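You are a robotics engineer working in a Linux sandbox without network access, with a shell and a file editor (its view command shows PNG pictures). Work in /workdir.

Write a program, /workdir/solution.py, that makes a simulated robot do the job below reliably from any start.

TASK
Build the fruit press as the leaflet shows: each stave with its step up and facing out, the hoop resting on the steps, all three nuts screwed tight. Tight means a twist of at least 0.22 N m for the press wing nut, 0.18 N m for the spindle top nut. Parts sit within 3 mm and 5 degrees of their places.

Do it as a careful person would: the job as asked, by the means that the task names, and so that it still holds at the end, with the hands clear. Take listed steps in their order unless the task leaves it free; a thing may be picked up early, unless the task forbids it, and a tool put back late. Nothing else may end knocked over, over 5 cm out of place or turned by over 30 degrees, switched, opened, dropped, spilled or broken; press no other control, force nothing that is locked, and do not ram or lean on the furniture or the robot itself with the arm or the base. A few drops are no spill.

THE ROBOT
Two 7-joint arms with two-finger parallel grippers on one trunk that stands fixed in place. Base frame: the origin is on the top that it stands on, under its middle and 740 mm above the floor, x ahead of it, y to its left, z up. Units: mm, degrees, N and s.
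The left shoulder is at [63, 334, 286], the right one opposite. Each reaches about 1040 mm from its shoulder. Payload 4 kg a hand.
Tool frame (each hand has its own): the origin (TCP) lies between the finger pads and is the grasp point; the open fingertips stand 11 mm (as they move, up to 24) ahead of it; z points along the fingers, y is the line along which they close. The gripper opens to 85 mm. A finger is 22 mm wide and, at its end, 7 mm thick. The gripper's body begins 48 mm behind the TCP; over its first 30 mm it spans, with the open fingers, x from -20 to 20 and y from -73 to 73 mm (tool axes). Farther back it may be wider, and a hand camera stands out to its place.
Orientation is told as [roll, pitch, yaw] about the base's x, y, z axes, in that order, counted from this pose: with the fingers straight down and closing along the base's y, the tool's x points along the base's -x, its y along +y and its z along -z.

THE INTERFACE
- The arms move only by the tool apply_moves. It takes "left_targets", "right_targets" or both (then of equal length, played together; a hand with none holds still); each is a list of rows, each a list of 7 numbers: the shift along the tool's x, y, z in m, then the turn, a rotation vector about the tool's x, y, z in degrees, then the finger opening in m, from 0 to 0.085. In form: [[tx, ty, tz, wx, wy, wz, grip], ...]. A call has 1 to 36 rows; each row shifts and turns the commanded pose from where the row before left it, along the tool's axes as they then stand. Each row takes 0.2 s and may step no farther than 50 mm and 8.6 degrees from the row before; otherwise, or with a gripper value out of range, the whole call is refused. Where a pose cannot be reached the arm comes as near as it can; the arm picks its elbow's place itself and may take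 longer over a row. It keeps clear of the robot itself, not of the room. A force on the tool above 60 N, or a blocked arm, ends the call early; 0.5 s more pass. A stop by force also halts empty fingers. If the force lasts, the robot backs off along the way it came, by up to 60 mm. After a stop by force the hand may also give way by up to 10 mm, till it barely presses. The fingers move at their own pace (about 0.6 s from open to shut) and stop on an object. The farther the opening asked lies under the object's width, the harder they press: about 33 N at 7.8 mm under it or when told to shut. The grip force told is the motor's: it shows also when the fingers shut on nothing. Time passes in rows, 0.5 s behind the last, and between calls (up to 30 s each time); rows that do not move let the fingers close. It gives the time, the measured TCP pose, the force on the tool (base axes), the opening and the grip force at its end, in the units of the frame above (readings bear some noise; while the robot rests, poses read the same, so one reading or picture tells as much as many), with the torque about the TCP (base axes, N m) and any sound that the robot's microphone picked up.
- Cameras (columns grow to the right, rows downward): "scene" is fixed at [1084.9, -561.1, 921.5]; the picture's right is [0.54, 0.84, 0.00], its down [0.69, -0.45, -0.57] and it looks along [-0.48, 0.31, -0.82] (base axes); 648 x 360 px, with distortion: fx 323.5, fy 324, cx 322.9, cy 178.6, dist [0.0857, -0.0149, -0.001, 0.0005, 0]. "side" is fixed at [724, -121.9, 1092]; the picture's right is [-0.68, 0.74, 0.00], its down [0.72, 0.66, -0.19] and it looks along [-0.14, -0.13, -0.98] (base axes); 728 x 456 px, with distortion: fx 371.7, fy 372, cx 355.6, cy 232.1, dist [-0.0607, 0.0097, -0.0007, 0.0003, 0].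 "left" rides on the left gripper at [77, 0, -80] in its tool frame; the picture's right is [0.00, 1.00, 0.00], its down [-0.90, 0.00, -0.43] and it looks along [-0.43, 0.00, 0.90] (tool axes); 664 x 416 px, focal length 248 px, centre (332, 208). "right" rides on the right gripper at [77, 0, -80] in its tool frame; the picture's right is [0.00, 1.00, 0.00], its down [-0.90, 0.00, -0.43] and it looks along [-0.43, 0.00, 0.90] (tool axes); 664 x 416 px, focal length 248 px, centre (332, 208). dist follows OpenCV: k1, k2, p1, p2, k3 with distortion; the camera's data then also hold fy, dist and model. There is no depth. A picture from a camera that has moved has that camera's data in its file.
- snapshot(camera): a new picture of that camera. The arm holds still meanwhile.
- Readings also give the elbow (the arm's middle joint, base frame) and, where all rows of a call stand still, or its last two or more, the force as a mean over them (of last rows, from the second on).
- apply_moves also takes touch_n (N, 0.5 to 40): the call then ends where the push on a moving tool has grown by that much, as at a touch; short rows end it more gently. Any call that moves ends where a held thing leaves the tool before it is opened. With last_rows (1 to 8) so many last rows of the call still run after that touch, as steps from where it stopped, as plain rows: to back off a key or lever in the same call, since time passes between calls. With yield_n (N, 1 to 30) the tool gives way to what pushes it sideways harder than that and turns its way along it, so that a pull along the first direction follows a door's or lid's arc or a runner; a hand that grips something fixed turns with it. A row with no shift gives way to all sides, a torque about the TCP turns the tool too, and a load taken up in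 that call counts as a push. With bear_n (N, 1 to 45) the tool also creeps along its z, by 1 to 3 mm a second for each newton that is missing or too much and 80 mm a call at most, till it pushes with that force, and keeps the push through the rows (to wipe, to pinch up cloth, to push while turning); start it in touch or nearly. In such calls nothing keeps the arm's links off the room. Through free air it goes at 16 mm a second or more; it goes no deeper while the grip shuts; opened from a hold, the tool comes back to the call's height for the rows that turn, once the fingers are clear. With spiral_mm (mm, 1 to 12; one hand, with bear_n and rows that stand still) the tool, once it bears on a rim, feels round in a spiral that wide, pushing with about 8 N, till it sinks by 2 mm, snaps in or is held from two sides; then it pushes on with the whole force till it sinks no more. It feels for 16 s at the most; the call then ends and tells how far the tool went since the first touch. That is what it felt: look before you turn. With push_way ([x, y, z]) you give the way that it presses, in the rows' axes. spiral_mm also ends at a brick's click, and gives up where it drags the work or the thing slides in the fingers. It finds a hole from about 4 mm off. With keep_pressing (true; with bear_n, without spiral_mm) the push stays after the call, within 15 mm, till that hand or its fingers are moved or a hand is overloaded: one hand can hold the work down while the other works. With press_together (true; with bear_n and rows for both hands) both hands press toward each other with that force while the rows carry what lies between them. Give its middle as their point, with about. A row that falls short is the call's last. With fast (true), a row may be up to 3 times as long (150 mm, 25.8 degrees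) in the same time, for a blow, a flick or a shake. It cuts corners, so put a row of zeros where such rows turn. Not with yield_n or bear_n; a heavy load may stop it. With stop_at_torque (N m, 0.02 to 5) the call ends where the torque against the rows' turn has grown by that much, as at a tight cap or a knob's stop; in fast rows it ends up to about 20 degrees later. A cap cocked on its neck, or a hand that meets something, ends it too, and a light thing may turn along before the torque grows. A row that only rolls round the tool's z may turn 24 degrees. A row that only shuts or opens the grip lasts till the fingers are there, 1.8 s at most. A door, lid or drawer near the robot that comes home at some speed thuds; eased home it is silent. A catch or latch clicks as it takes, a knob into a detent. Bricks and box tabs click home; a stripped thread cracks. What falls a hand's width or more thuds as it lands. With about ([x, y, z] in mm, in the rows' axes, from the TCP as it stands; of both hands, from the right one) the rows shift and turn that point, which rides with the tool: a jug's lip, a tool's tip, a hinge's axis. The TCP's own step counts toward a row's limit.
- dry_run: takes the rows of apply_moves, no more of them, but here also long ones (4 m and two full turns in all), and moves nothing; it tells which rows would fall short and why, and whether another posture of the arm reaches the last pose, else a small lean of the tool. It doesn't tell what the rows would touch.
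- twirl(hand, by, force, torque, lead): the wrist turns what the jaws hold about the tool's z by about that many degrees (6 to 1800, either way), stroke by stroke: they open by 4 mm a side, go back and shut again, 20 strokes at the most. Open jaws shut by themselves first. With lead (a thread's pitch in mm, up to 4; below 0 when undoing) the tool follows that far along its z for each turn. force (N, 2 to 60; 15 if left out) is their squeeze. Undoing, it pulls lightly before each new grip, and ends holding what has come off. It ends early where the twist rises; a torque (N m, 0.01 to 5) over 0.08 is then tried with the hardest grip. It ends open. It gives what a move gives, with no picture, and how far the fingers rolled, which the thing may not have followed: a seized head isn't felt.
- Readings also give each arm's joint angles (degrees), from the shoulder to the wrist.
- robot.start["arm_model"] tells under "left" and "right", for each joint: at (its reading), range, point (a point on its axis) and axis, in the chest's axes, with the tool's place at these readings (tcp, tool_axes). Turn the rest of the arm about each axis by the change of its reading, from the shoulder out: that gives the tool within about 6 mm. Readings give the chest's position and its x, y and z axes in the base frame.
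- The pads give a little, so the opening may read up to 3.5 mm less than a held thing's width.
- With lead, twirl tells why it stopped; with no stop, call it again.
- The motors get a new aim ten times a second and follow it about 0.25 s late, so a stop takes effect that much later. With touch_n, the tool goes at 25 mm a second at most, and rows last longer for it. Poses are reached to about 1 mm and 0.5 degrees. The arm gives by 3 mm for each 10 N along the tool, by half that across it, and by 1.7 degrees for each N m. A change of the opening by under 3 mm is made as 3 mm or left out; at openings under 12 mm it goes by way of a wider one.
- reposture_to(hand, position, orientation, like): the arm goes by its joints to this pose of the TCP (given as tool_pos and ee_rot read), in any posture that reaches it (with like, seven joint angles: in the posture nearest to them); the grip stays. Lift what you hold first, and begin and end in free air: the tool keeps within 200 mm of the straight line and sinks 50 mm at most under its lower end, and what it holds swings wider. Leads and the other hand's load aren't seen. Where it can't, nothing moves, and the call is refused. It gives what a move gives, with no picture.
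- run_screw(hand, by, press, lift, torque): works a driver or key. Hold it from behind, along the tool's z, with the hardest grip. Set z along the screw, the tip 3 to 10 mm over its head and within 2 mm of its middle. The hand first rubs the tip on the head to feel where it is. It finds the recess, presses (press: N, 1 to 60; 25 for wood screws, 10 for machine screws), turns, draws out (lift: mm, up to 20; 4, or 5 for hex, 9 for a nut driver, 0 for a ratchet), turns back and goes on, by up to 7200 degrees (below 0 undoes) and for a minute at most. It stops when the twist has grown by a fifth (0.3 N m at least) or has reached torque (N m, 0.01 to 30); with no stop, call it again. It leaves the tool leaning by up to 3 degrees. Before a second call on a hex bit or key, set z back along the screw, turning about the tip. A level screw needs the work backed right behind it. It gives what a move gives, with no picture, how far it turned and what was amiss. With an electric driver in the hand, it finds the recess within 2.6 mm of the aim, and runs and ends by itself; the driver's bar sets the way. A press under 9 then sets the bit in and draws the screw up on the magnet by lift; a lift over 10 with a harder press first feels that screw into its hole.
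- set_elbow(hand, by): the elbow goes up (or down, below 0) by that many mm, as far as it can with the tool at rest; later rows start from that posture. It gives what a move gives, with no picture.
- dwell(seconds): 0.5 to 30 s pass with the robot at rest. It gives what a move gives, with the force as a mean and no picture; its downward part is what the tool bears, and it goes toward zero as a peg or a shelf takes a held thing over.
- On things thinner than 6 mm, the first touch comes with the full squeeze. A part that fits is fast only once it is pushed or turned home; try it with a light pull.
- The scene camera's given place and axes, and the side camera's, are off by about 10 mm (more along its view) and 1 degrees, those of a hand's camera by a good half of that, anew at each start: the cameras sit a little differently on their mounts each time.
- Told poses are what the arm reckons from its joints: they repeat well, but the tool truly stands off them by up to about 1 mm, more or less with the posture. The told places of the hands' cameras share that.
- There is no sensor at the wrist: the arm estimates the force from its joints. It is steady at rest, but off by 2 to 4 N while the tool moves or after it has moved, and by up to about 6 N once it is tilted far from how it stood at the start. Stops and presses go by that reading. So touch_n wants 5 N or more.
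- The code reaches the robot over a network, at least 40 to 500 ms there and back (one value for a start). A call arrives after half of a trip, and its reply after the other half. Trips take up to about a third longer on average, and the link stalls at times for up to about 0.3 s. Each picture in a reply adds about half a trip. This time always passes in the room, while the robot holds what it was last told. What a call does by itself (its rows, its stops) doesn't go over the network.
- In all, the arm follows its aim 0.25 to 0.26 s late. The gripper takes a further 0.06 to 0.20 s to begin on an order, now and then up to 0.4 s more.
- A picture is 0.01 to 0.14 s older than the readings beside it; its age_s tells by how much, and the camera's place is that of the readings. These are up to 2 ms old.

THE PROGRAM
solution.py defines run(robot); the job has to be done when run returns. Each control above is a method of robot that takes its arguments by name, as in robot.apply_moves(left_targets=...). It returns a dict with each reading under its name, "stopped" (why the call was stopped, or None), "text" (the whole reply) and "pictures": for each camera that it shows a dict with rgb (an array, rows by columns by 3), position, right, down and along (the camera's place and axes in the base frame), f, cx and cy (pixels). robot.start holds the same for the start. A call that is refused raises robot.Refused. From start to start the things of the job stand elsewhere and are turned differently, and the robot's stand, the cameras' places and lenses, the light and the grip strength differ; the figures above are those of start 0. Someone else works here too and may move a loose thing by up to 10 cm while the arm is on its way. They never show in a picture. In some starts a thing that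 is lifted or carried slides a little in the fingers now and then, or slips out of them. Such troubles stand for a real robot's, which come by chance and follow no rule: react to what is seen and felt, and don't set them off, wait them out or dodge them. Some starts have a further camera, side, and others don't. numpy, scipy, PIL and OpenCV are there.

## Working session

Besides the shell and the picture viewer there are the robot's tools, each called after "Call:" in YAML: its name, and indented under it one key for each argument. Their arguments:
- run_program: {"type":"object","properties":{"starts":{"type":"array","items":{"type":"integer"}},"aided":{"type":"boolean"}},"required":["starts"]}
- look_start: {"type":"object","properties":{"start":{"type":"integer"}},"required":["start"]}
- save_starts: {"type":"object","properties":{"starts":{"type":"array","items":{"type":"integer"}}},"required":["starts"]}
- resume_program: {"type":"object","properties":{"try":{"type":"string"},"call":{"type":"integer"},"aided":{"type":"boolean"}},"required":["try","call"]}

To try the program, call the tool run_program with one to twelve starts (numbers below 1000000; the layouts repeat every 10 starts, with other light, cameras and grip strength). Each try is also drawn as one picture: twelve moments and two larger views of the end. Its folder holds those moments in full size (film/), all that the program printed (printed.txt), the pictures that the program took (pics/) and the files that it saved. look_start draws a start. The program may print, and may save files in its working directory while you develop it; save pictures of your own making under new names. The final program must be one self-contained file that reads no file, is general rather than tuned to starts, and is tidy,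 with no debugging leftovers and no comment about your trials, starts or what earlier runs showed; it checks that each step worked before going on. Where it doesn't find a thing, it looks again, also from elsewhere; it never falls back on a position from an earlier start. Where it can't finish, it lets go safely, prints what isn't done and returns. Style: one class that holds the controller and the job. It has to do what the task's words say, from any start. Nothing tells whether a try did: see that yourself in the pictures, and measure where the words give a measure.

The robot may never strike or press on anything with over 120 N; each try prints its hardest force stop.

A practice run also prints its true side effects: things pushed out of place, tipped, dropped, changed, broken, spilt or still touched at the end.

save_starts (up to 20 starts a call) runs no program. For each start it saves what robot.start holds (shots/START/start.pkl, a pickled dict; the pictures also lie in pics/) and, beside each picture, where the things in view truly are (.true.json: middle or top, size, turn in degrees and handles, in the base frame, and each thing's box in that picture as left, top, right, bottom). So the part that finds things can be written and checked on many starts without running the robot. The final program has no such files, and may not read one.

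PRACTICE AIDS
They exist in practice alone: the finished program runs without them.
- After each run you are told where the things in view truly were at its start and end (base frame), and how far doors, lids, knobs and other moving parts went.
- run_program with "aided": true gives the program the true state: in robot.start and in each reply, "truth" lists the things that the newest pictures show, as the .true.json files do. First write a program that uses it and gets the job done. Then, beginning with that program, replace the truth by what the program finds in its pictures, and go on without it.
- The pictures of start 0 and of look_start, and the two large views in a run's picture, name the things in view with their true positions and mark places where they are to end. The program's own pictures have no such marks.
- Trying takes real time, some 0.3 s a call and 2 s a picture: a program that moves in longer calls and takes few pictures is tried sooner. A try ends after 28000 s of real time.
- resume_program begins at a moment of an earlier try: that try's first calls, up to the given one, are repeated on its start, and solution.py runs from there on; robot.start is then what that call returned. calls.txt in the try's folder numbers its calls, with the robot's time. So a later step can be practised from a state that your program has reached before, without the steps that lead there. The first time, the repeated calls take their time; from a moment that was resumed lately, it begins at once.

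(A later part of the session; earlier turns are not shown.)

```bash
cd /workdir; sed -n 481,970p src/e_control.py; cat src/z_run.py
```

```text
        room = np.full(len(tools), 5.0)
        for width, opening in {(grip.width, grip.opening) for grip in grips}:
            alike = np.array([(grip.width, grip.opening) == (width, opening) for grip in grips])[which_grip]
            alike = np.nonzero(alike & (scores > -np.inf))[0]
            shut, closing, wide = (hand_balls(gap) for gap in (width, width + 4, opening))
            rising = [(height, wide, 0.5) for height in np.linspace(0, lift, int(lift / 14) + 2)]
            for some in np.array_split(alike, len(alike) // 1500 + 1):
                for height, balls, from_part in [(0, shut, None), (0, closing, -0.3), *rising]:
                    some = some[room[some] > 1.5]
                    raised = lifted(tools[some], height)
                    if balls is not closing:
                        room[some] = np.minimum(room[some], self.gaps(place_balls(raised, balls), [part], 5))
                    if from_part is not None and height < 60:
                        local = place_balls(inverse(poses)[which_pose[some]] @ raised, balls)
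                        room[some[gaps_to(part.shape, np.eye(4), local, 2) < from_part]] = 0
        return np.where(room > 1.5, scores + np.sqrt(np.maximum(room, 0)) * 2 - 4.5, -np.inf).reshape(len(poses), -1)

    def rate_places(self, hand, part, places, usable, lift=LIFT):
        """For each place and usable grip, the best score among the part's twins, and that twin's pose."""
        poses = np.array(places)[:, None] @ part.twins
        scores = np.full((*poses.shape[:2], len(part.grips)), -np.inf)
        grips = [grip for grip, use in zip(part.grips, usable) if use]
        for some in np.array_split(np.arange(len(poses)), min(scores.size // 50000 + 1, len(poses))) if grips else ():
            rated = self.rate_grips(hand, part, poses[some].reshape(-1, 4, 4), grips, lift)
            scores[np.ix_(some, range(len(part.twins)), usable)] = rated.reshape(len(some), len(part.twins), -1)
        scores -= 0 if hand == self.hand else 2.5
        return Record(scores=scores.max(axis=1), poses=poses[np.arange(len(poses))[:, None], scores.argmax(axis=1)])

    def spots(self, part):
        """Bare places amid the things on the table, where a part can be set down and gripped anew."""
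        outline = np.vstack([(0, 0), self.outline([self.rack, self.mat, self.leaflet], 0)])
        points = grid(450, 20) + self.base.pose[:3, 3]
        points = points[outside(outline, points) < -15]
        balls = np.array([[(x, y, z, 0) for z in (4, 60, 120)] for x, y, _ in points])
        room = np.min([gaps_to(s, T, balls, 130) for s, T in self.others(part)], axis=0)
        spans = np.array([np.linalg.norm(points[:, :2] - arm.points[1, :2], axis=1) for arm in self.arms.values()])
        unease = np.maximum(np.abs(spans - 480) - 60, 0)
        merit = np.where(room > part.radius + 12, room, -np.inf) - np.linalg.norm(points - part.pose[:3, 3], axis=1) / 50
        return points[list({int((merit - 0.4 * u).argmax()) for u in (*unease, unease.max(axis=0))})]

    def stops(self, part):
        """The poses in which the part can be laid by, and what each of them costs."""
        cradles = [self.rack.pose @ T for T in part.cradles]
        cradles = [T for T in cradles if self.gaps(np.array([[(*T[:2, 3], 45, 20)]]), [part, self.rack])[0] > 15]
        places = np.array(cradles + [shift(*spot) @ stand for spot in self.spots(part) for stand in part.stands])
        costs = [angle_between(T[:3, 2], Z) / 8 + (10 if i >= len(cradles) else 0) for i, T in enumerate(places)]
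        return places, np.array(costs)

    def plan_rough(self, part):
        """The best move that takes the part, gripped anyhow, out of a tight corner to a bare place."""
        grips, moves = rough_grips(part), [Record(score=-np.inf)]
        lying = shift(*middle_of(part) * (-1, -1, 0)) @ part.pose
        places = np.array([grounded(part.shape, shift(*spot) @ R @ lying, height)
                           for spot in self.spots(part) for R in spun(45) for height in (1, 6)])
        for hand in HANDS if grips else ():
            picks = self.rate_grips(hand, part, part.pose[None], grips, LIFT)[0] - (hand != self.hand)
            best = np.argsort(-picks)[:12]
            scores = picks[best] + self.rate_grips(hand, part, places, [grips[i] for i in best], LIFT) / 4
            where, g = np.unravel_index(scores.argmax(), scores.shape)
            moves.append(Record(score=scores.max(), hand=hand, grip=grips[best[g]], final=False, source=part.pose,
                                target=places[where]))
        return max(moves, key=lambda move: move.score)

    def plan_push(self, part):
        """The best push that brings the part toward a bare place, and no nearer to the table's edge."""
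        middle, skin, moves = middle_of(part), outline_balls(part.shape, 3), [Record(score=-np.inf)]
        top, toward = self.outline([self.stand, *self.fixtures], 0), unit(self.spots(part)[0] - middle)
        for way in map(heading, range(0, 360, 20)):
            poses = np.array([shift(*length * way) @ part.pose for length in np.linspace(0, PUSH, 5)])
            gaps = self.gaps(place_balls(lifted(poses, 3), skin), [part])
            if gaps.min() < min(gaps[0], 1) - 1 or outside(top, middle + PUSH * way) > max(outside(top, middle), -15):
                continue
            grips = push_grips(part, way)
            for hand in HANDS:
                best = [grips[i] for i in np.argsort(-self.rate_grips(hand, part, poses[:1], grips, LIFT)[0])[:60]]
                scores = self.rate_grips(hand, part, poses, best, LIFT).min(axis=0)
                moves.append(Record(score=scores.max() + 2 * way @ toward - (hand != self.hand), hand=hand,
                                    grip=best[scores.argmax()], source=part.pose, target=poses[-1]))
        return max(moves, key=lambda move: move.score)

    def plan_proper(self, part):
        """The best move toward the part's seat: straight there, or to a stop on the way for a new grip."""
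        def best_move(places, worths, final):
            scores = np.array([picks[hand].scores + places[hand].scores + worths for hand in HANDS])
            h, where, g = np.unravel_index(scores.argmax(), scores.shape)
            return Record(score=scores.max(), hand=HANDS[h], grip=part.grips[g], final=final,
                          source=picks[HANDS[h]].poses[0, g], target=places[HANDS[h]].poses[where, g])

        def usable(rated, worths):
            """For each hand, the best few grips of each kind."""
            scores = {hand: (rated[hand].scores + worths).max(axis=0) for hand in HANDS}
            few = max(3, 200 // (kinds.max() + 1))
            return {hand: np.array([score > -np.inf and (scores[hand][kinds == kind] > score).sum() < few
                                    for score, kind in zip(scores[hand], kinds)]) for hand in HANDS}

        def rate(places, usable, lift=LIFT):
            return {hand: self.rate_places(hand, part, places, usable[hand], lift) for hand in HANDS}

        ways = np.array([(grip.width, *grip.pose[:3, 2], *grip.pose[:3, 0]) for grip in part.grips]).round(2)
        kinds = np.unique(ways, axis=0, return_inverse=True)[1].ravel()
        finals = dict.fromkeys(HANDS, np.array([grip.final for grip in part.grips]))
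        anyhow = dict.fromkeys(HANDS, np.ones(len(part.grips), bool))
        picks = rate([part.pose], anyhow)
        ease = max(picks[hand].scores.max() for hand in HANDS)
        if ease == -np.inf:
            return Record(score=ease)
        goals = rate(self.base.pose @ part.seat @ spun(30 if part.torque else 180, 180), finals, part.lift)
        move, worths = best_move(goals, 0, True), 0
        places, costs = self.stops(part) if move.score < -7 else ((), ())
        if len(places):
            stops = rate(places, usable(picks, 0))
            for _ in range(3):
                onward = rate(places, usable(goals, worths))
                worths = np.max([(onward[hand].scores + (goals[hand].scores + worths).max(axis=0)).max(axis=1)
                                 for hand in HANDS], axis=0)[:, None] - costs[:, None]
                move = max(move, best_move(stops, worths, False), key=lambda move: move.score)
                best = np.argsort(-worths[:, 0])[:8]
                if move.score > -np.inf:
                    break
                goals, worths = rate(places[best], anyhow), worths[best]
        return move

    def plan(self, part):
        """A move by a proper grip, or else a makeshift; every third try in vain begins with one of those."""
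        makeshifts = [self.plan_push, self.plan_rough] if part.torque else [self.plan_rough, self.plan_push]
        part.tries += 1
        first = [] if part.tries % 3 else [makeshifts[1 - part.tries % 2]]
        for planner in dict.fromkeys([*first, self.plan_proper, *makeshifts]):
            move = planner(part)
            if move.score > -np.inf:
                return move
        part.sure, part.leads = False, [part.pose]
        raise RuntimeError("no grip brings it to its place")

    def deal_staves(self):
        """Give each slot the stave that a hand can best bring to it. Returns them in the order of the slots."""
        def scores(stave, lift):
            finals = np.array([grip.final for grip in stave.grips])
            return [self.rate_places(hand, stave, [stave.pose], finals, lift).scores[0] for hand in HANDS]

        picks, sets, seats = [scores(stave, LIFT) for stave in self.staves], [], self.ring.seat @ SLOTS
        for stave, seat in zip(self.staves, seats):
            stave.pose = self.base.pose @ seat
            sets.append(scores(stave, stave.lift))
        self.set_pose(self.rack, self.rack.pose)
        best = (np.array(sets)[:, None] + np.array(picks)).max(axis=(2, 3))
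        staves = [self.staves[i] for i in linear_sum_assignment(np.exp(-np.maximum(best, -30) / 2))[1]]
        for stave, seat in zip(staves, seats):
            stave.seat = seat
        return staves

    # ------------------------------------------------------------ taking, carrying and setting down

    def grasp(self, at, grip):
        """Go down to this tool pose with open fingers and shut them. Tells whether they hold something."""
        arrived = self.slide(lifted(at, LIFT), at, touch_n=10) or distance(self.aim[:3, 3], at[:3, 3]) < 3
        if arrived and self.squeeze(grip):
            return True
        self.set_fingers(grip.opening)
        self.rise(45)
        return False

    def approach(self, part, move):
        """Bring the hand over the part and see that it lies as it should. Returns the tool pose for the grip."""
        at = move.source @ move.grip.pose
        self.change_to(move.hand)
        self.set_pose(part, move.source)
        self.travel(within_reach(self.arm, lifted(at, 55)[None], NEAREST, FARTHEST)[0], move.grip.opening, then=[at])
        view, earlier, axes = self.look(), part.views, shift(*middle_of(part))
        part.sure, part.views = False, []
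        if part.carrier and not self.refit(part.carrier, [view], (3, 3, 0, 0, 0, 1)):
            raise RuntimeError("the rack is not where it was seen")
        if earlier:
            result = fit(part.shape, part.pose, [view, *earlier], (3, 3, 2, 5, 5, 5), others=self.others(part), axes=axes)
            if result.share > CLEAR and angle_between(result.pose[2, :3], part.pose[2, :3]) > 6:
                part.pose, part.sure = self.settle(part, result.pose), True
                raise RuntimeError("it leans otherwise than it seemed to")
        spin = 0 if is_round(part) and abs(part.pose[2, 2]) > 0.9 else 3
        if not self.refit(part, [view], (3, 3, 0.2, 1, 1, spin), axes=axes):
            part.leads = [] if part.carrier else [part.pose]
            raise RuntimeError("it is not where it was seen")
        part.leads = [part.pose]
        return part.pose @ move.grip.pose

    def push(self, part, move):
        at, way = self.approach(part, move), (move.target - move.source)[:3, 3]
        if self.slide(lifted(at, LIFT), at, touch_n=8):
            self.slide(shift(*way) @ at, touch_n=10)
            part.pose = shift(*(self.aim - at)[:2, 3]) @ part.pose
            part.leads = [part.pose]
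            self.slide(shift(*-3 * unit(way)) @ self.aim)
        self.rise(45)

    def fetch(self, part, move):
        """Take the part and lift it."""
        grip, at = move.grip, self.approach(part, move)
        if not self.grasp(at, grip):
            raise RuntimeError("the fingers did not get hold of it")
        off = inverse(self.tool()) @ at
        part.in_hand = shift(off[0, 3], 0, off[2, 3]) @ turn(Y, rotation_vector(off)[1]) @ inverse(grip.pose)
        self.held, part.carrier, part.grip, part.source = part, None, grip, part.pose
        if not self.slide(lifted(at, LIFT)):
            raise RuntimeError("it did not come up with the hand")
        self.check_hold(self.look())
        part.tries = 0

    def check_hold(self, view):
        """See how the part lies in the fingers. That it slid down in them has to show clearly, that it swung more so."""
        part, tool = self.held, self.tool()
        if not self.gripping(part.grip.width):
            raise RuntimeError("it slipped out of the fingers")
        level = np.cross(Z, tool[:3, 1])
        axes, others = frame(tool[:3, 3], np.cross(level, tool[:3, 1]), level), self.others(part)
        firm, loose = (0.6, 0.4, 1, 0.6, 0.15, 0.5), (0.6, 0.4, 2, 0.7, 2.5, 0.7)
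        slides = np.array([(x, 0, z) for x in both_ways(0, 1) for z in np.arange(-4.5, 21, 1.5)]) @ axes[:3, :3].T
        swings = [about(tool[:3, 3], turn(tool[:3, 1], angle)) @ part.pose for angle in range(-24, 25, 3)]
        kept = fit(part.shape, part.pose, [view], firm, (5, 3, 2, 1.5), others, axes)
        slid = search(part.shape, [part.pose], slides, [view], 2, firm, others, 1, axes)
        swung = search(part.shape, swings, slides, [view], 2, loose, others, 4, axes)
        best = (kept, slid, swung)[np.argmax([kept.share, slid.share - 0.05, swung.share - 0.15])]
        if best.share > SEEN:
            part.pose, part.in_hand = best.pose, inverse(tool) @ best.pose

    def carry_to(self, pose):
        """The tool pose that brings the held part to this pose."""
        return pose @ inverse(self.held.in_hand)

    def let_go(self, pose, height):
        """Open the fingers and rise, leaving the part at about this pose."""
        part, self.held = self.held, None
        part.pose, part.leads = pose, [pose]
        self.set_fingers(part.grip.opening)
        self.rise(height)

    def set_down(self, target):
        berth = inverse(self.rack.pose) @ target
        self.travel(self.carry_to(lifted(target, LIFT)), then=[self.carry_to(target)])
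        view = self.look()
        self.check_hold(view)
        self.refit(self.rack, [view], (1, 1, 0, 0, 0, 0.3))
        target = self.rack.pose @ berth
        self.slide(self.carry_to(lifted(target, 15)), self.carry_to(lifted(target, -3)), touch_n=6)
        self.let_go(target, 40)

    def recover(self):
        """After a setback, put back what the fingers still hold, or else note where it fell."""
        part = self.held
        if part and self.gripping(part.grip.width):
            self.rise(LIFT)
            self.set_down(part.source)
        elif part:
            self.let_go(grounded(part.shape, part.pose, MAT_TOP), LIFT)

    # ------------------------------------------------------------ fitting the parts

    def align(self, part):
        """In one picture, see the held part and the press round its seat. Tells whether the press is there."""
        view = self.look()
        self.check_hold(view)
        if not self.refit(self.base, [view], (3, 3, 0, 0, 0, 1), (8, 5, 3, 2, 1.5)):
            return False
        spot = lifted(part.seat, part.first_touch)
        near = cropped(self.loaded(self.base), spot[:3, 3], part.radius + 45)
        result = fit(near, self.base.pose, [view], (1, 1, 0, 0, 0, 0.3), (3, 2, 1.5), self.others(self.base),
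                     self.base.pose @ spot)
        if result.share > SEEN:
            self.set_pose(self.base, result.pose)
        return True

    def press(self, goal, height):
        """Lower the held part toward the goal, slowly at this height. Returns how far above the goal it stops."""
        def left():
            return self.held.pose[2, 3] - goal[2, 3]

        above, below, home = (self.carry_to(lifted(goal, z)) for z in (height + 6, height - 5, -2))
        if not self.play([*blend(self.aim, above, 5), *blend(above, below, 2), *blend(below, home, 5)], touch_n=7):
            stop = left()
            nudged = min(stop - 7, height)
            ran = self.slide(self.carry_to(lifted(goal, max(nudged, -2))), speed=10, touch_n=11)
            if ran and nudged > -2 and left() < stop - 2.5:
                self.slide(home, touch_n=11)
        return left()

    def lower(self, berth):
        """Lower the held part into its seat. Wherever it lands too high, lift it, look again and aim a little aside."""
        part = self.held
        asides = [0 * X, 0 * X] + [1.2 * r * heading(a + 45 * (r - 1)) for r in (1, 2) for a in range(0, 360, 90 // r)]
        centre, height, tried = np.zeros(3), part.first_touch, 0
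        while tried < len(asides):
            swivel = turn(Z, (0, 1, -1)[tried % 3] * (2.5 if part.name == "bar" else 0))
            goal = self.base.pose @ berth @ shift(*centre + asides[tried]) @ swivel
            if self.gaps(place_balls(self.carry_to(goal)[None], hand_balls(part.grip.width)))[0] < -1.5:
                break
            reached = self.press(goal, height)
            if reached < 4:
                return True
            if reached > part.first_touch + 1:
                part.in_hand = inverse(self.tool()) @ lifted(part.pose, part.first_touch - reached)
            if reached < height - 4:
                centre, height, tried = centre + asides[tried], reached, 0
            tried += 1
            self.slide(lifted(self.aim, 7), speed=40)
            if not self.align(part):
                break
        return False

    def land(self, berth):
        """Set the held nut on its stud, rubbing it round on the tip till it drops on."""
        nut, goal, gap = self.held, self.base.pose @ berth, self.reading("finger_gap")
        self.slide(self.carry_to(lifted(goal, nut.first_touch + 4)), speed=60)
        for radius in (1.2, 2.0, 2.8, None):
            self.slide(self.carry_to(goal), touch_n=6, speed=12)
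            height = nut.pose[2, 3] - goal[2, 3]
            if abs(self.reading("finger_gap") - gap) > 1.2:
                return False
            if height < nut.first_touch - 5 or not radius:
                return 2.5 < height < nut.first_touch - 5
            pressed = lifted(self.aim, -1.5)
            rubs = [shift(*radius * min(1, 0.4 + a / 600) * heading(a)) @ pressed for a in range(0, 720, 40)]
            self.play([pressed, *rubs, pressed])

    def first_of_stroke(self, tools):
        """Which of these tool poses leaves the wrist the most room for half a turn."""
        return np.abs(elbow_up(self.arm, np.array(tools) @ turn(Z, 90))[:, 6]).argmin()

    def fit_in(self, part, target):
        """Carry the held part over the press and lower it into its seat, or a nut onto its stud."""
        if part.torque:
            targets = target @ spun(10)
            target = targets[self.first_of_stroke(self.carry_to(targets))]
        berth = inverse(self.base.pose) @ target
        for _ in range(3):
            at = self.carry_to(self.base.pose @ berth)
            self.travel(lifted(at, part.lift), then=[at, *stroke(at)] if part.torque else [at])
            if not self.align(part):
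                self.survey()
                continue
            self.slide(self.carry_to(lifted(self.base.pose @ berth, part.first_touch + 18)),
                       self.carry_to(lifted(self.base.pose @ berth, part.first_touch + 8)), speed=80)
            self.align(part)
            if self.land(berth) if part.torque else self.lower(berth):
                return self.base.pose @ berth
            if not self.slide(lifted(self.aim, berth[2, 3] + part.lift - part.pose[2, 3]), speed=60):
                break
        raise RuntimeError("it does not go into its place")

    def run_down(self, nut):
        """Turn the nut that the fingers hold by half turns, till it resists. Returns how high it then stands."""
        grip, seat = turning_grip(nut), (self.base.pose @ nut.seat)[:3, 3]
        height = nut.pose[2, 3] - seat[2]
        start = frame(seat + grip.pose[:3, 3], -Z, self.aim[:3, 0])
        for _ in range(int(2 * height / THREAD_PITCH) + 6):
            way = [about(seat, turn(Z, -a)) @ self.aim for a in np.linspace(0, 180, 23)[1:]]
            if not self.play(way, stop_at_torque=0.3) or not self.gripping(grip.width):
                break
            height = max(height - THREAD_PITCH / 2, 0)
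            back = [lifted(start, height) @ turn(Z, a) for a in np.linspace(180, 0, 16)]
            way = [self.aim, *blend(self.aim, back[0]), *back[1:], back[-1]]
            if not self.play(way, [grip.opening] * (len(way) - 1) + [grip.width - 11]) or not self.gripping(grip.width):
                break
        self.set_fingers(grip.opening)
        self.slide(frame(seat + grip.pose[:3, 3] + height * Z, -Z, self.aim[:3, 0]))
        nut.pose = frame(seat + height * Z, Z, self.aim[:3, 1])

    def wedge_tight(self, nut):
        """Shut the fingers aslant on the wings, which turns the nut on with about twice the twist that it needs.

        It is tight if that stalls the fingers; otherwise they push the wings aside and come to rest on the hub.
        """
        opening, step = turning_grip(nut).opening, -55
        for _ in range(6):
            if not self.slide(self.aim @ turn(Z, step)):
                break
            self.set_fingers(6)
            gap, stalled = self.reading("finger_gap"), self.reading("finger_force") > 20
            self.set_fingers(opening)
            slant = np.degrees(np.arctan2(gap / 2 - 2.4, 11))
            nut.pose = frame(nut.pose[:3, 3], Z, (self.aim @ turn(Z, -slant))[:3, 0])
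            if stalled and 21 < gap < 34:
                return True
            step = 20 if gap <= 21 else -18
        return False

    def twirl_tight(self, nut):
        for by in (90, 360, 720):
            reply = self.call("twirl", hand=self.hand, by=by, force=30, lead=THREAD_PITCH, torque=nut.torque)
            self.aims[self.hand], self.openings[self.hand] = self.tool(), float(self.reading("finger_gap"))
            if "rose to the torque asked for" in reply["text"] or reply["stopped"]:
                break
        self.set_fingers(turning_grip(nut).opening)
        return "rose to the torque asked for" in reply["text"]

    def screw(self, nut):
        """Run the nut that the fingers hold down its stud, and tighten it."""
        self.held = None
        self.run_down(nut)
        nut.tight = self.twirl_tight(nut) if is_round(nut) else self.wedge_tight(nut)
        nut.sure, nut.leads = nut.tight and not is_round(nut), [nut.pose]
        self.rise(45)

    def take_up_turning(self, nut):
        """Grip a nut that sits on its stud."""
        grip, nut.sure, nut.leads = turning_grip(nut), False, [nut.pose]
        upright = frame((*(self.base.pose @ nut.seat)[:2, 3], nut.pose[2, 3]), Z, nut.pose[:3, 0])
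        tools = upright @ nut.twins @ grip.pose
        at = tools[self.first_of_stroke(tools)]
        self.travel(lifted(at, LIFT), grip.opening, then=[at, *stroke(at)])
        if not self.grasp(at, grip):
            raise RuntimeError("the fingers did not get hold of it")

    def misplaced(self, part):
        """How far the part is from its seat: sideways, upward, and in degrees of tilt."""
        seat = self.base.pose @ part.seat
        off = middle_of(part) - middle_of(part, seat)
        return np.hypot(*off[:2]), off[2], min(angle_between(T[:3, 2], Z) for T in part.pose @ part.twins)

    def advance(self, part):
        """Take the part one move nearer to being in its place."""
        if not part.sure:
            self.locate(part)
        aside, above, tilt = self.misplaced(part)
        if max(aside, abs(above)) < 3 and tilt < 5 and part.tight:
            part.carrier = self.base
            self.set_pose(part, min(self.base.pose @ part.seat @ part.twins, key=lambda T: sum(apart(T, part.pose)))
                          if not part.torque else frame((self.base.pose @ part.seat)[:3, 3], Z, part.pose[:3, 0]))
        elif part.torque and aside < 5 and abs(above) < part.first_touch:
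            self.take_up_turning(part)
            self.screw(part)
        else:
            part.tight = not part.torque
            move = self.plan(part)
            dead_ends = self.dead_ends[move.hand]
            dead_ends.append(move.source @ move.grip.pose)
            if not move.grip.width:
                return self.push(part, move)
            self.fetch(part, move)
            dead_ends[-1] = move.target @ move.grip.pose
            if not move.final:
                self.set_down(move.target)
            elif part.torque:
                self.fit_in(part, move.target)
                self.screw(part)
            else:
                self.let_go(self.fit_in(part, move.target), 55)
                part.sure = self.refit(part, [self.look()], (1, 1, 1, 1, 1, 0), least=FOUND)
                part.sure = part.sure and max(np.abs(self.misplaced(part))) < 3
            dead_ends.pop()

    def install(self, part):
        self.dead_ends = {hand: [] for hand in HANDS}
        for _ in range(24):
            try:
                self.advance(part)
            except RuntimeError as setback:
                print(f"Setback with the {part.name}: {setback}.")
                self.recover()
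            if part.carrier is self.base:
                return
        raise RuntimeError(f"the {part.name} would not go in")

    # ------------------------------------------------------------ the job

    def clear_away(self):
        """Set down whatever is still held, and take the hand out of the way."""
        if self.held:
            self.slide(grounded(self.held.shape, self.held.pose) @ inverse(self.held.in_hand), touch_n=6)
            self.let_go(self.held.pose, 55)
        self.travel(rest_pose(self.arm))

    def build(self):
        try:
            self.first_survey()
            self.install(self.ring)
            for part in [*self.deal_staves(), *self.upper_parts]:
                self.install(part)
        except RuntimeError as trouble:
            print(f"Giving up: {trouble}.")
        try:
            self.clear_away()
        except RuntimeError as trouble:
            print(f"The hand is not back at rest: {trouble}.")
        left = [part.name for part in self.parts if part.carrier is not self.base]
        print(f"Not in place: {', '.join(left)}." if left else "The press is built and its three nuts are tight.")


def run(robot):
    FruitPress(robot).build()
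```

```bash
cd /workdir; cat t48.py; echo ------; cat t50.py; echo ------; cat t30.py; echo -----; cat tool.py; cat /tmp/p1.py; cat lg.sh
```

```text
from tool import *
import collections
def tint(thing,pose,views,others):
    points=np.vstack([(s+s.mean(axis=0))/2 for s in thing.shape.solids]); points=place(pose,points[np.linalg.norm(points-thing.middle,axis=1)<thing.girth+thing.slack])
    out=[]
    for v in views:
        px=project(v,points); k=in_sight(v,px)
        for s,T in others: k&=~hidden(s,T,v.pose[:3,3],points)
        out.append(sample(colour_map(v,thing.colour),px)[k].mean() if k.sum()>3 else np.nan)
    return out
C=collections.defaultdict(list)
for run,ss in ((22,range(50,60)),(21,range(40,50))):
  for s in ss:
    L=open(rd(run,s)+'/log.txt').read().split('\n'); snaps=[]; seen=set()
    for l in L:
        m=re.search(r'snap v(\d+)',l)
        if m: snaps.append(int(m.group(1)))
        m=re.match(r'EXAMINED (.*) True (\[.*\]) rpy (\[.*\])',l)
        if m and snaps[-1] not in seen:
            seen.add(snaps[-1]); name=m.group(1); T=shift(*eval(m.group(2))); T[:3,:3]=Rotation.from_euler('xyz',eval(m.group(3)),degrees=True).as_matrix()
            vs=[load(run,s,n) for n in snaps[-2:]]; h=min((P for n,P in vs[0].things if n==name),key=lambda P:distance(P[:3,3],T[:3,3]))
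            o=[(TH[n].shape,P) for n,P in vs[0].things if P is not h and distance(P[:3,3],T[:3,3])<250]
            t=tint(TH[name],T,vs,o); C[name].append((np.nanmax(t),np.nanmin(t),s,snaps[-1],T[:3,3].round().astype(int).tolist()))
for k,v in C.items():
    v.sort(); print(k,len(v),'median',np.median([x[0] for x in v]).round(2)); print('   ',[f'{a:.2f}/{b:.2f} s{s} v{n} {p}' for a,b,s,n,p in v[:(24 if k=="top nut" else 5)]])
------
exec(open('t47.py').read().split('def tight')[0])
name='top nut'; th=TH[name]; rows=[]
for run,ss in ((22,range(50,60)),(21,range(40,50))):
  for s in ss:
    L=open(rd(run,s)+'/log.txt').read().split('\n'); snaps=[]; seen=set(); k=0
    for l in L:
        m=re.search(r'snap v(\d+)',l)
        if m: snaps.append(int(m.group(1)))
        m=re.match(r'EXAMINED (top nut) True (\[.*\]) rpy (\[.*\])',l)
        if m and snaps[-1] not in seen:
            seen.add(snaps[-1]); T=shift(*eval(m.group(2))); T[:3,:3]=Rotation.from_euler('xyz',eval(m.group(3)),degrees=True).as_matrix(); k+=1
            if k>(17 if s in (55,59) else 3): continue
            rows.append(([load(run,s,n) for n in snaps[-2:]],T,s not in (55,59)))
def close(s):
    x=np.array([fit(s,T,vs,(3,3,2,5,5,5)).share for vs,T,ok in rows if ok]); return np.percentile(x,[0,10,50])
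for k in (dict(r=13.6,z0=5.7,ct=.9),dict(r=13.6,z0=5.7,ct=.9,mid=1),dict(r=13.5,z0=5.6,ct=.4,z1=16),dict(r=13.5,z0=5.6,ct=.3,z1=15.8),dict(r=13.3,z0=5.6,ct=0,z1=15.7),dict(r=13.4,z0=5.6,ct=0,z1=15.5)):
    s=mk(rb=4.2,**k); print(k,*ev(s),close(s))
pts=np.vstack([(x+x.mean(axis=0))/2 for x in th.shape.solids])
for lim in (((-.17,.2),(-.3,.06),(-5,-1.05)),((-.16,.2),(-.3,.06),(-5,-1.0)),((-.15,.25),(-.3,.06),(-5,-0.95))):
    S.COLOURS['black']=lim
    t=np.array([max(sample(colour_map(v,'black'),project(v,place(T,pts))).mean() for v in vs) for vs,T,ok in rows]); ok=np.array([r[2] for r in rows])
    print(lim,np.sort(t[ok])[:8],np.sort(t[~ok])[-5:])
------
"""offline: finder on run 021 first surveys"""
import os,sys,glob,json,pickle,time
os.makedirs('/tmp/fake',exist_ok=True); os.chdir('/tmp/fake'); sys.path.insert(0,'/workdir')
from solution import *
import tool
run=int(sys.argv[1])
for s in map(int,sys.argv[2:]):
    st=pickle.load(open(f'/workdir/shots/{s%10}/start.pkl','rb')); d=Dev(Record(start=st)); t=time.time()
    n=0
    for l in open(tool.rd(run,s)+'/log.txt'):
        if 'match' in l: break
        n+=' snap ' in l
    vs=[tool.load(run,s,k) for k in range(n)]
    V={h:[v for v in vs if v.hand==h] for h in HANDS}
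    for h in HANDS: d.mounts[h]=inverse(V[h][0].told)@V[h][0].pose
    print('START',s); d.calibrate(V); d.find_parts(vs); print('time',time.time()-t)
-----
"""offline helpers for the logged pictures"""
import sys, json, os, types, numpy as np, cv2, glob
S=types.ModuleType('S'); exec(compile(''.join(open(f).read() for f in sorted(glob.glob('/workdir/src/[a-y]_*.py'))),'src','exec'),S.__dict__)
globals().update({k:v for k,v in vars(S).items() if not k.startswith('__')})
np.set_printoptions(precision=1,suppress=True,linewidth=200)
def show(T): return 'None' if T is None else f'{np.round(T[:3,3],1).tolist()} rpy {np.round(Rotation.from_matrix(T[:3,:3]).as_euler("xyz",degrees=True),1).tolist()}'
def delta(A,B): return f'{np.round((B-A)[:3,3],1).tolist()} {np.round(rotation_vector(B@inverse(A)),1).tolist()}'
_f=make_fixtures(); TH={t.name:t for t in [*_f,make_ring(),make_stave(_f[1],RACK_SLOTS[0]),make_hoop(),make_plunger(),make_beam(_f[1]),make_wing_nut(82),make_bar(),make_top_nut()]}
def rd(run,start): return f'/workdir/runs/{run:03d}_start{start}'
def load(run,start,n):
    p=f'{rd(run,start)}/v{n:03d}'; d=json.load(open(p+'.json')); d['rgb']=np.ascontiguousarray(cv2.imread(p+'.png')[:,:,::-1])
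    v=make_view(d,np.array(d['mount']),np.array(d['table'],np.float32)); v.state=d['state']; v.hand=d['hand']; v.gap=d['state'][v.hand+'_finger_gap']; mask_fingers(v,v.gap)
    v.things=[(n,np.array(T)) for n,T in d['things'] if n!='robot']; v.tool=v.told@inverse(CAMERA); return v
def draw(v,items=None,centre=None,half=None,zoom=3,gain=1.0):
    items=[(TH[n].shape,T) for n,T in v.things] if items is None else items
    H,W=v.rgb.shape[:2]; x0,y0,x1,y1=0,0,W,H
    if centre is not None:
        c=project(v,np.array(centre,float)) if len(centre)==3 else np.array(centre); hx,hy=(half,half) if np.isscalar(half) else half
        x0,y0=int(np.clip(c[0]-hx,0,W-2*hx)),int(np.clip(c[1]-hy,0,H-2*hy)); x1,y1=x0+2*hx,y0+2*hy
    im=cv2.resize(np.clip(v.rgb[y0:y1,x0:x1,::-1]*gain,0,255).astype(np.uint8),None,fx=zoom,fy=zoom,interpolation=cv2.INTER_CUBIC)
    for i,(s,T) in enumerate(items):
        P,_=visible_edges(s,T,v.pose[:3,3],[o for j,o in enumerate(items) if j!=i] if len(items)>3 else ()); px=project(v,place(T,P))
        for p in px[in_sight(v,px)] if len(px) else (): cv2.circle(im,tuple(np.int32((p+.5-(x0,y0))*zoom)),1 if zoom>1.5 else 0,[(0,255,0),(255,0,255),(255,255,0)][i%3 if len(items)<4 else 0],-1)
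    return im
def sheet(ims,cols,name='/tmp/o.png'):
    h,w=max(i.shape[0] for i in ims),max(i.shape[1] for i in ims); rows=-(-len(ims)//cols); o=np.zeros((rows*h,cols*w,3),np.uint8)
    for k,i in enumerate(ims): o[k//cols*h:k//cols*h+i.shape[0],k%cols*w:k%cols*w+i.shape[1]]=i
    cv2.imwrite(name,o)
def held(v,name): return min((T for n,T in v.things if n==name),key=lambda T:distance(middle_of(TH[name],T),v.tool[:3,3]))
import re
def episodes(run,start,name):
    """per hold: picture numbers of the check_holds, and the log lines"""
    out=[]; cur=None; last=None
    for l in open(rd(run,start)+'/log.txt'):
        if l.startswith('PLAN'):
            cur=Record(name=' '.join(l.split()[1:3]).replace(' right','').replace(' left',''),plan=l,views=[],lines=[]); out.append(cur)
        m=re.search(r'snap v(\d+)',l)
        if m: last=int(m.group(1))
        if cur:
            cur.lines.append(l)
            if 'check_hold' in l and l.startswith('      '): cur.views.append(last)
    return [e for e in out if e.name==name and e.views]
def tool_of(line):
    a=[np.array(x.split(),float) for x in re.findall(r'\[([-\d. ]+)\]',line.split(' at ')[1])[:2]]
    return shift(*a[0])@turn(Z,a[1][2])@turn(Y,a[1][1])@turn(X,a[1][0])@DOWN
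import re
def sub(f,a,b):
    s=open('/workdir/src/'+f).read(); assert s.count(a)==1,(f,a,s.count(a)); open('/workdir/src/'+f,'w').write(s.replace(a,b))
def func(f,name,new,indent=''):
    s=open('/workdir/src/'+f).read()
    m=re.search(r'^'+indent+r'def '+name+r'\(.*?(?=\n\n+'+(indent+r'(?:def |# -|@)' if indent else r'\S')+r'|\Z)',s,re.S|re.M); assert m,name
    open('/workdir/src/'+f,'w').write(s[:m.start()]+new.strip('\n')+s[m.end():] + ('\n' if m.end()==len(s) else ''))
def meth(name,new): func('e_control.py',name,new,'    ')
#!/bin/bash
# lg.sh RUN START [sed range | word after ==== ] [width]
f=/workdir/runs/$(printf %03d $1)_start$2/log.txt; r="${3:-1,\$}"
if [[ "$r" =~ ^[a-z] ]]; then r="$(grep -n "==== $r" $f | head -1 | cut -d: -f1),\$"; fi
sed -n "${r}p" $f | sed -e 's/stopped in row \([0-9]*\).*got/touch row \1/' -e "s/{'[a-z]*_targets': //" -e 's/  */ /g' -e 's/\[ /[/g' -e 's/ \]/]/g' | cut -c1-${4:-200}
```

```bash
cd /workdir; for s in 52 58; do echo "## $s"; grep -n "==== \(wing\|top\|bar\)\|PLAN \(wing\|top\)\|EXAMINED \(wing\|top\)\|Setback" runs/022_start$s/log.txt | awk -F: '{print}' | cut -c1-230 | tail -n +1 | awk '/==== wing/{f=1} f' | head -60; done
```

```text
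## 52
658:==== wing nut: call 306, t623.7, real 1105 s, cpu 139 s, 226 MB
669:EXAMINED wing nut True [401.3, -336.3, 15.3] rpy [-89.9, -24.8, 75.7]
670:PLAN wing nut right final False score -24.3 w11 grip [5.3, 26.3, 5.5] rpy [90.0, 0.0, 160.0] tilt 45->20 to [254.3, -167.8, 26.3] rpy [90.0, 0.0, 91.7] 86.6s
701:EXAMINED wing nut True [255.1, -168.4, 24.3] rpy [92.2, -14.5, 92.6]
702:PLAN wing nut right final False score -9.5 w42 grip [0.0, -18.7, 22.3] rpy [0.0, 70.0, -90.0] tilt 26->52 to [463.6, 49.6, 2.7] rpy [-18.0, 0.0, -150.0] 31.2s
731:EXAMINED wing nut True [463.1, 52.1, 0.0] rpy [0.0, 0.0, 31.3]
732:PLAN wing nut right final True score 4.7 w42 grip [0.0, 0.0, 28.9] rpy [0.0, 0.0, -90.0] tilt 0->0 to [482.0, -182.0, 186.0] rpy [0.0, 0.0, -5.9] 2.8s
799:==== wing nut: call 399, t933.0, real 1837 s, cpu 215 s, 293 MB
812:EXAMINED wing nut True [144.4, -275.6, 16.7] rpy [-90.5, -18.9, 128.8]
813:PLAN wing nut right final False score -35.5 w11 grip [9.8, 24.9, 5.5] rpy [90.0, 0.0, 150.0] tilt 49->30 to [202.1, -168.7, 26.3] rpy [90.0, 0.0, 91.7] 83.2s
825:Setback with the wing nut: the fingers did not get hold of it.
836:EXAMINED wing nut True [143.1, -274.4, 16.6] rpy [89.1, 19.4, -35.4]
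837:PLAN wing nut left final False score -28.8 w11 grip [0.0, 28.1, 5.5] rpy [-90.0, 0.0, 0.0] tilt 19->0 to [204.2, -238.7, 26.3] rpy [90.0, 0.0, 91.7] 38.1s
847:Setback with the wing nut: found no clear way for the hand.
848:PLAN wing nut left final PUSH score -0.9 w0 grip [20.1, 26.7, -0.8] rpy [-124.5, 28.0, -37.2] tilt 48->48 to [106.3, -243.6, 16.6] rpy [89.1, 19.4, -35.4] 12.0s
881:EXAMINED wing nut True [112.0, -265.2, 8.6] rpy [89.8, -19.0, -10.1]
882:EXAMINED wing nut True [112.0, -265.2, 8.6] rpy [89.8, -19.0, -10.1]
883:PLAN wing nut left final PUSH score -5.6 w0 grip [40.8, 13.8, 24.6] rpy [105.7, 31.4, 122.9] tilt 48->48 to [88.0, -223.6, 8.6] rpy [89.8, -19.0, -10.1] 5.8s
907:EXAMINED wing nut True [85.3, -232.0, 8.8] rpy [90.0, -19.6, 0.5]
908:PLAN wing nut left final False score -30.2 w11 grip [15.8, 22.4, 5.5] rpy [90.0, 0.0, 130.0] tilt 30->50 to [256.1, -237.1, 26.3] rpy [90.0, 0.0, 91.7] 34.3s
938:EXAMINED wing nut True [256.0, -238.8, 26.7] rpy [-91.0, -15.6, -86.7]
939:PLAN wing nut left final False score -11.9 w42 grip [0.0, -17.3, 25.5] rpy [0.0, 60.0, -90.0] tilt 34->60 to [464.6, 50.7, 0.0] rpy [0.0, 0.0, -30.0] 24.8s
949:Setback with the wing nut: the fingers did not get hold of it.
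960:EXAMINED wing nut True [251.7, -238.2, 26.5] rpy [88.5, 16.3, 82.9]
961:PLAN wing nut left final False score -15.4 w42 grip [0.0, 16.2, 20.2] rpy [0.0, -60.0, -90.0] tilt 32->42 to [464.6, 50.7, 2.7] rpy [18.0, 0.0, 120.0] 41.5s
990:EXAMINED wing nut True [465.1, 50.2, 0.0] rpy [0.0, 0.0, 121.3]
991:PLAN wing nut right final True score -0.3 w42 grip [0.0, 0.0, 28.9] rpy [0.0, 0.0, -90.0] tilt 0->0 to [646.3, -196.8, 186.0] rpy [0.0, 0.0, -5.2] 6.2s
1060:==== bar: call 563, t1525.8, real 3000 s, cpu 439 s, 293 MB
1134:==== top nut: call 602, t1610.7, real 3114 s, cpu 455 s, 293 MB
1145:EXAMINED top nut True [983.7, -215.1, 7.0] rpy [48.0, 0.0, 89.3]
1146:PLAN top nut right final PUSH score -6.6 w0 grip [-27.4, 28.0, 9.5] rpy [-99.3, -71.3, 27.3] tilt 48->48 to [992.0, -167.8, 7.0] rpy [48.0, 0.0, 89.3] 0.5s
1166:EXAMINED top nut True [1002.3, -189.7, 7.0] rpy [48.1, 0.0, 106.3]
1167:Setback with the top nut: no grip brings it to its place.
1177:EXAMINED top nut True [1002.0, -189.8, 7.1] rpy [48.2, 0.0, 106.4]
1178:Setback with the top nut: no grip brings it to its place.
1188:EXAMINED top nut True [1003.0, -189.1, 7.0] rpy [48.0, 0.0, 105.6]
1189:Setback with the top nut: no grip brings it to its place.
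1199:EXAMINED top nut True [1001.6, -189.7, 7.0] rpy [48.0, 0.0, 105.6]
1200:Setback with the top nut: no grip brings it to its place.
1210:EXAMINED top nut True [1002.1, -189.7, 7.0] rpy [48.1, 0.0, 105.8]
1211:Setback with the top nut: no grip brings it to its place.
1221:EXAMINED top nut True [1002.1, -190.0, 7.0] rpy [47.8, 0.0, 106.3]
1222:Setback with the top nut: no grip brings it to its place.
1232:EXAMINED top nut True [1002.6, -189.7, 7.0] rpy [47.9, 0.0, 106.3]
1233:Setback with the top nut: no grip brings it to its place.
1243:EXAMINED top nut True [1001.9, -189.7, 7.0] rpy [48.0, 0.0, 106.2]
1244:Setback with the top nut: no grip brings it to its place.
1254:EXAMINED top nut True [1002.3, -190.0, 6.9] rpy [47.7, 0.0, 106.5]
1255:Setback with the top nut: no grip brings it to its place.
1265:EXAMINED top nut True [1002.6, -189.8, 7.0] rpy [48.1, 0.0, 105.9]
1266:Setback with the top nut: no grip brings it to its place.
1276:EXAMINED top nut True [1002.4, -189.7, 7.0] rpy [48.0, 0.0, 105.7]
1277:Setback with the top nut: no grip brings it to its place.
1287:EXAMINED top nut True [1002.4, -190.0, 7.0] rpy [48.2, -0.0, 106.3]
1288:Setback with the top nut: no grip brings it to its place.
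1298:EXAMINED top nut True [1002.5, -189.8, 7.0] rpy [47.8, 0.0, 106.6]
1299:Setback with the top nut: no grip brings it to its place.
1309:EXAMINED top nut True [1002.2, -189.7, 6.9] rpy [47.6, 0.0, 106.0]
1310:Setback with the top nut: no grip brings it to its place.
1320:EXAMINED top nut True [1002.4, -189.8, 6.9] rpy [47.5, 0.0, 107.1]
## 58
632:==== wing nut: call 312, t663.0, real 1035 s, cpu 125 s, 224 MB
643:EXAMINED wing nut True [459.8, -359.8, 8.8] rpy [90.0, -0.0, -105.6]
644:PLAN wing nut left final False score -14.9 w42 grip [0.0, -18.6, 25.9] rpy [0.0, -40.0, 90.0] tilt 50->40 to [451.3, 50.2, 0.0] rpy [0.0, 0.0, -60.0] 16.0s
656:Setback with the wing nut: the fingers did not get hold of it.
667:EXAMINED wing nut True [472.1, -360.0, 8.6] rpy [89.4, -18.2, -137.6]
668:PLAN wing nut right final False score -26.9 w17.2 grip [0.0, 22.4, 8.6] rpy [-90.0, 0.0, 0.0] tilt 18->0 to [374.3, -259.6, 26.3] rpy [90.0, -0.0, -90.2] 52.8s
701:EXAMINED wing nut True [374.6, -259.4, 24.0] rpy [90.3, -15.7, -90.5]
702:PLAN wing nut right final False score -10.9 w42 grip [0.0, -19.6, 19.0] rpy [0.0, 80.0, -90.0] tilt 19->62 to [371.3, 50.2, 2.7] rpy [-18.0, 0.0, -120.0] 23.9s
730:EXAMINED wing nut True [370.2, 51.2, 0.0] rpy [-0.0, 0.0, 60.5]
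731:PLAN wing nut right final True score 4.5 w42 grip [0.0, 0.0, 28.9] rpy [0.0, 0.0, -90.0] tilt 0->0 to [469.3, -170.2, 186.0] rpy [0.0, 0.0, 0.3] 11.1s
796:==== wing nut: call 418, t1030.9, real 1734 s, cpu 214 s, 271 MB
807:EXAMINED wing nut True [398.9, -140.6, 17.1] rpy [-100.7, -40.6, -150.7]
808:PLAN wing nut right final PUSH score -6.5 w0 grip [-4.0, -18.4, -23.4] rpy [132.5, 8.4, 10.1] tilt 48->48 to [407.3, -187.9, 17.1] rpy [-100.7, -40.6, -150.7] 20.2s
830:EXAMINED wing nut True [418.0, -179.8, 8.6] rpy [-89.7, -18.0, -172.8]
831:PLAN wing nut left final False score -36.0 w11 grip [-14.0, 22.9, 5.5] rpy [-90.0, 0.0, 40.0] tilt 22->40 to [322.5, -189.4, 26.3] rpy [90.0, -0.0, -90.3] 75.7s
847:Setback with the wing nut: the hand was stopped on its way.
873:EXAMINED wing nut True [424.5, -206.0, 5.0] rpy [15.2, -32.2, -150.8]
874:EXAMINED wing nut True [424.5, -206.0, 5.0] rpy [15.2, -32.2, -150.8]
875:PLAN wing nut left final PUSH score -1.5 w0 grip [29.8, 20.1, 3.3] rpy [78.3, -26.5, 94.5] tilt 48->48 to [416.1, -158.8, 5.0] rpy [15.2, -32.2, -150.8] 6.5s
908:EXAMINED wing nut True [428.3, -177.4, 5.2] rpy [15.7, -33.2, 159.2]
909:EXAMINED wing nut True [428.3, -177.4, 5.2] rpy [15.7, -33.2, 159.2]
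910:Setback with the wing nut: no grip brings it to its place.
920:EXAMINED wing nut True [428.2, -177.4, 5.2] rpy [15.8, -33.2, 158.2]
921:Setback with the wing nut: no grip brings it to its place.
931:EXAMINED wing nut True [428.3, -177.3, 5.2] rpy [15.5, -33.4, 158.5]
932:Setback with the wing nut: no grip brings it to its place.
942:EXAMINED wing nut True [428.2, -177.2, 5.3] rpy [15.4, -34.3, 159.0]
943:Setback with the wing nut: no grip brings it to its place.
953:EXAMINED wing nut True [428.1, -177.3, 5.3] rpy [14.9, -34.8, 160.6]
954:Setback with the wing nut: no grip brings it to its place.
964:EXAMINED wing nut True [428.4, -177.3, 5.2] rpy [15.8, -33.5, 159.0]
965:Setback with the wing nut: no grip brings it to its place.
975:EXAMINED wing nut True [428.4, -177.3, 5.2] rpy [14.9, -34.1, 160.9]
976:Setback with the wing nut: no grip brings it to its place.
986:EXAMINED wing nut True [428.3, -177.3, 5.2] rpy [15.2, -34.0, 160.9]
987:Setback with the wing nut: no grip brings it to its place.
997:EXAMINED wing nut True [428.6, -177.2, 5.1] rpy [15.3, -32.6, 158.7]
998:Setback with the wing nut: no grip brings it to its place.
1008:EXAMINED wing nut True [428.4, -177.3, 5.1] rpy [14.8, -33.4, 159.6]
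1009:Setback with the wing nut: no grip brings it to its place.
1019:EXAMINED wing nut True [428.2, -177.3, 5.2] rpy [14.8, -34.4, 159.4]
1020:Setback with the wing nut: no grip brings it to its place.
1030:EXAMINED wing nut True [428.3, -177.4, 5.2] rpy [15.5, -33.8, 158.5]
1031:Setback with the wing nut: no grip brings it to its place.
1041:EXAMINED wing nut True [428.4, -177.1, 5.1] rpy [14.8, -33.4, 158.5]
1042:Setback with the wing nut: no grip brings it to its place.
1052:EXAMINED wing nut True [428.3, -177.0, 5.2] rpy [14.7, -33.9, 159.2]
1053:Setback with the wing nut: no grip brings it to its place.
1063:EXAMINED wing nut True [428.2, -177.2, 5.2] rpy [15.6, -33.8, 158.5]
1064:Setback with the wing nut: no grip brings it to its place.
1074:EXAMINED wing nut True [428.2, -177.2, 5.2] rpy [15.0, -34.1, 158.8]
1075:Setback with the wing nut: no grip brings it to its place.
1085:EXAMINED wing nut True [428.2, -177.2, 5.2] rpy [15.2, -33.8, 159.1]
1086:Setback with the wing nut: no grip brings it to its place.
1096:EXAMINED wing nut True [428.1, -177.2, 5.2] rpy [15.1, -33.8, 158.7]
1097:Setback with the wing nut: no grip brings it to its place.
1107:EXAMINED wing nut True [427.9, -177.4, 5.3] rpy [15.6, -34.6, 160.7]
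1108:Setback with the wing nut: no grip brings it to its place.
1118:EXAMINED wing nut True [428.2, -177.1, 5.2] rpy [15.1, -34.0, 159.2]
1119:Setback with the wing nut: no grip brings it to its place.
```

```bash
cd /workdir; cat t32.py; echo ----; cat t33.py; echo ----; cat cov.py; echo ---; cat cov2.py; ls worlds; cat worlds/2.txt
```

```text
from cov import *
d=world(5)
p=d.upper_parts[3]
p.pose=parse('\n   a [114.2, -348.9, 8.6] rpy [89.9, -19.4, 32.8]')['a'][0]
builtins.print(show(d.upper_parts[4].pose))
import time
for f in (d.plan_proper,d.plan_push,d.plan_rough):
    t=time.time(); m=f(p); builtins.print(f.__name__,m.score,f'{time.time()-t:.1f}s')
    if m.score>-np.inf: builtins.print(m.hand,show(m.source@m.grip.pose@DOWN),show(m.target))
----
from cov import *
import time
d=world(5)
p=d.upper_parts[3]
for txt in ['[136.7, -339.6, 16.8] rpy [90.1, -7.2, 81.9]','[122, -360, 8.6] rpy [89.9, -19.4, 32.8]','[350.7, -391.7, 9.1] rpy [-90.5, -20.2, 31.3]','[202.2, -236.1, 18.5] rpy [-92.8, -22.7, 14.3]']:
  p.pose=parse('\n   a '+txt)['a'][0]; builtins.print(txt)
  for f in (d.plan_push,):
    t=time.time(); m=f(p); builtins.print(f.__name__,m.score,f'{time.time()-t:.1f}s')
    if m.score>-np.inf: builtins.print(m.hand,show(m.source@m.grip.pose@DOWN),show(m.target))
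----
"""planner coverage at the nut stage"""
import sys; sys.argv=sys.argv; 
from fake import *
def world(n,upto='wing nut'):
    d=Seer(Fake(n)); d.world=parse(open(f'/workdir/worlds/{n}.txt').read()); d.place_all(d.fixtures); d.place_all([p for p in d.parts if not p.carrier])
    for s,T in zip(d.staves,d.ring.seat@SLOTS): s.seat=T
    for p in d.parts:
        if p.name==upto: break
        p.carrier=d.base; d.set_pose(p,d.base.pose@p.seat)
    for h in HANDS:
        d.robot.q[h]=rest_posture(d.arms[h])[0]; d.robot.T[h]=rest_pose(d.arms[h]); d.aims[h]=rest_pose(d.arms[h])
    d.readings=d.robot.reply(); return d
def picks(d,p):
    out=[]
    for h in HANDS:
        r=d.rate_places(h,p,[p.pose],np.ones(len(p.grips),bool)).scores[0]
        W=np.array([g.width for g in p.grips])
        out.append(h[0]+' '+' '.join(f'w{w}:{(r[W==w]>-np.inf).sum()}/{r[W==w].max():.1f}' for w in dict.fromkeys(W) if (r[W==w]>-np.inf).any()))
    return ' | '.join(out)
if __name__=='__main__':
  for n in map(int,sys.argv[1:]):
    d=world(n)
    if n==1: d.upper_parts[4].pose=parse('\n   a [319.4, -147.4, 17.0] rpy [91.0, 18.0, 57.3]')['a'][0]
    for p in d.upper_parts[3:5]:
        builtins.print(n,show(p.pose),picks(d,p))
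        try: d.plan(p)
        except RuntimeError as e: builtins.print('   FAIL',e)
---
"""which grips reach a nut that lies anywhere near the rack"""
import sys; sys.path.insert(0,'/workdir')
from cov import *
import builtins
rng=np.random.default_rng(int(sys.argv[2])); d=world(int(sys.argv[1])); p=d.upper_parts[3]; d.upper_parts[4].pose=None
W=np.array([g.width for g in p.grips]); rows=[]
ob=outline_balls(p.shape,2)
while len(rows)<int(sys.argv[3]):
    xy=place(d.rack.pose,(rng.uniform(-170,220),rng.uniform(-170,140),0))
    roll=rng.choice([0,18.5,-18.5,18.5,-18.5])
    T=shift(*xy)@turn(Z,rng.uniform(0,360))@turn(Y,roll)@turn(X,90)
    on=outside(corners(d.rack.shape,d.rack.pose),middle_of(p,T))
    if abs(on)<15: continue
    T=grounded(p.shape,T,(8 if on<0 else 0))
    b=place_balls(lifted(T,1.2)[None],ob); near=d.thing_gaps(b,[p],30)[0]
    if near<-.3: continue
    p.pose=T
    r=np.array([d.rate_places(h,p,[T],np.ones(len(p.grips),bool)).scores[0]+(2.5 if h!=d.hand else 0) for h in HANDS]).max(axis=0)
    best=[r[W==w].max() for w in (42,17.2,11)]
    rough=d.plan_rough(p).score if max(best)==-np.inf else 0
    rows.append((*xy[:2],roll,*best,rough))
    if max(best)==-np.inf: builtins.print('none',show(inverse(d.rack.pose)@T),f'ped {np.hypot(xy[0]-60,xy[1]+330):.0f} rough {rough:.1f}',flush=True)
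a=np.array(rows); ok=a[:,3:6]>-np.inf
builtins.print('n',len(a),'tips',ok[:,0].mean(),'between',ok[:,1].mean(),'hub',ok[:,2].mean(),'any',ok.any(axis=1).mean(),'rough or any',(a[:,6]>-np.inf).mean())
0.txt
1.txt
2.txt
3.txt
4.txt
5.txt
6.txt
7.txt
8.txt
9.txt
WORLD 
   base [565.2, -189.5, 0.0] rpy [0.0, 0.0, -5.2] 
   rack [262.5, -205.1, 0.0] rpy [0.0, 0.0, 2.0] 
   mat [846.5, -224.5, 0.0] rpy [0.0, 0.0, -2.5] 
   leaflet [826.7, -49.1, 0.0] rpy [0.0, 0.0, -0.5] 
   ring [840.5, -148.9, 8.0] rpy [-0.0, 0.0, -2.5] 
   hoop [772.6, -296.8, 11.4] rpy [-1.9, 3.0, -0.0] 
   plunger [976.4, -346.0, 5.0] rpy [-0.0, 0.0, 0.0] 
   beam [258.7, -98.1, 53.6] rpy [0.0, 0.0, 2.0] 
   wing nut [143.2, -274.5, 13.4] rpy [90.0, 0.0, -50.0] 
   wing nut [404.0, -333.5, 16.8] rpy [90.0, -0.0, -105.4] 
   bar [259.4, -348.3, 5.3] rpy [3.3, -0.8, 35.6] 
   top nut [960.0, -350.0, 13.4] rpy [90.0, 0.0, 20.0]
```

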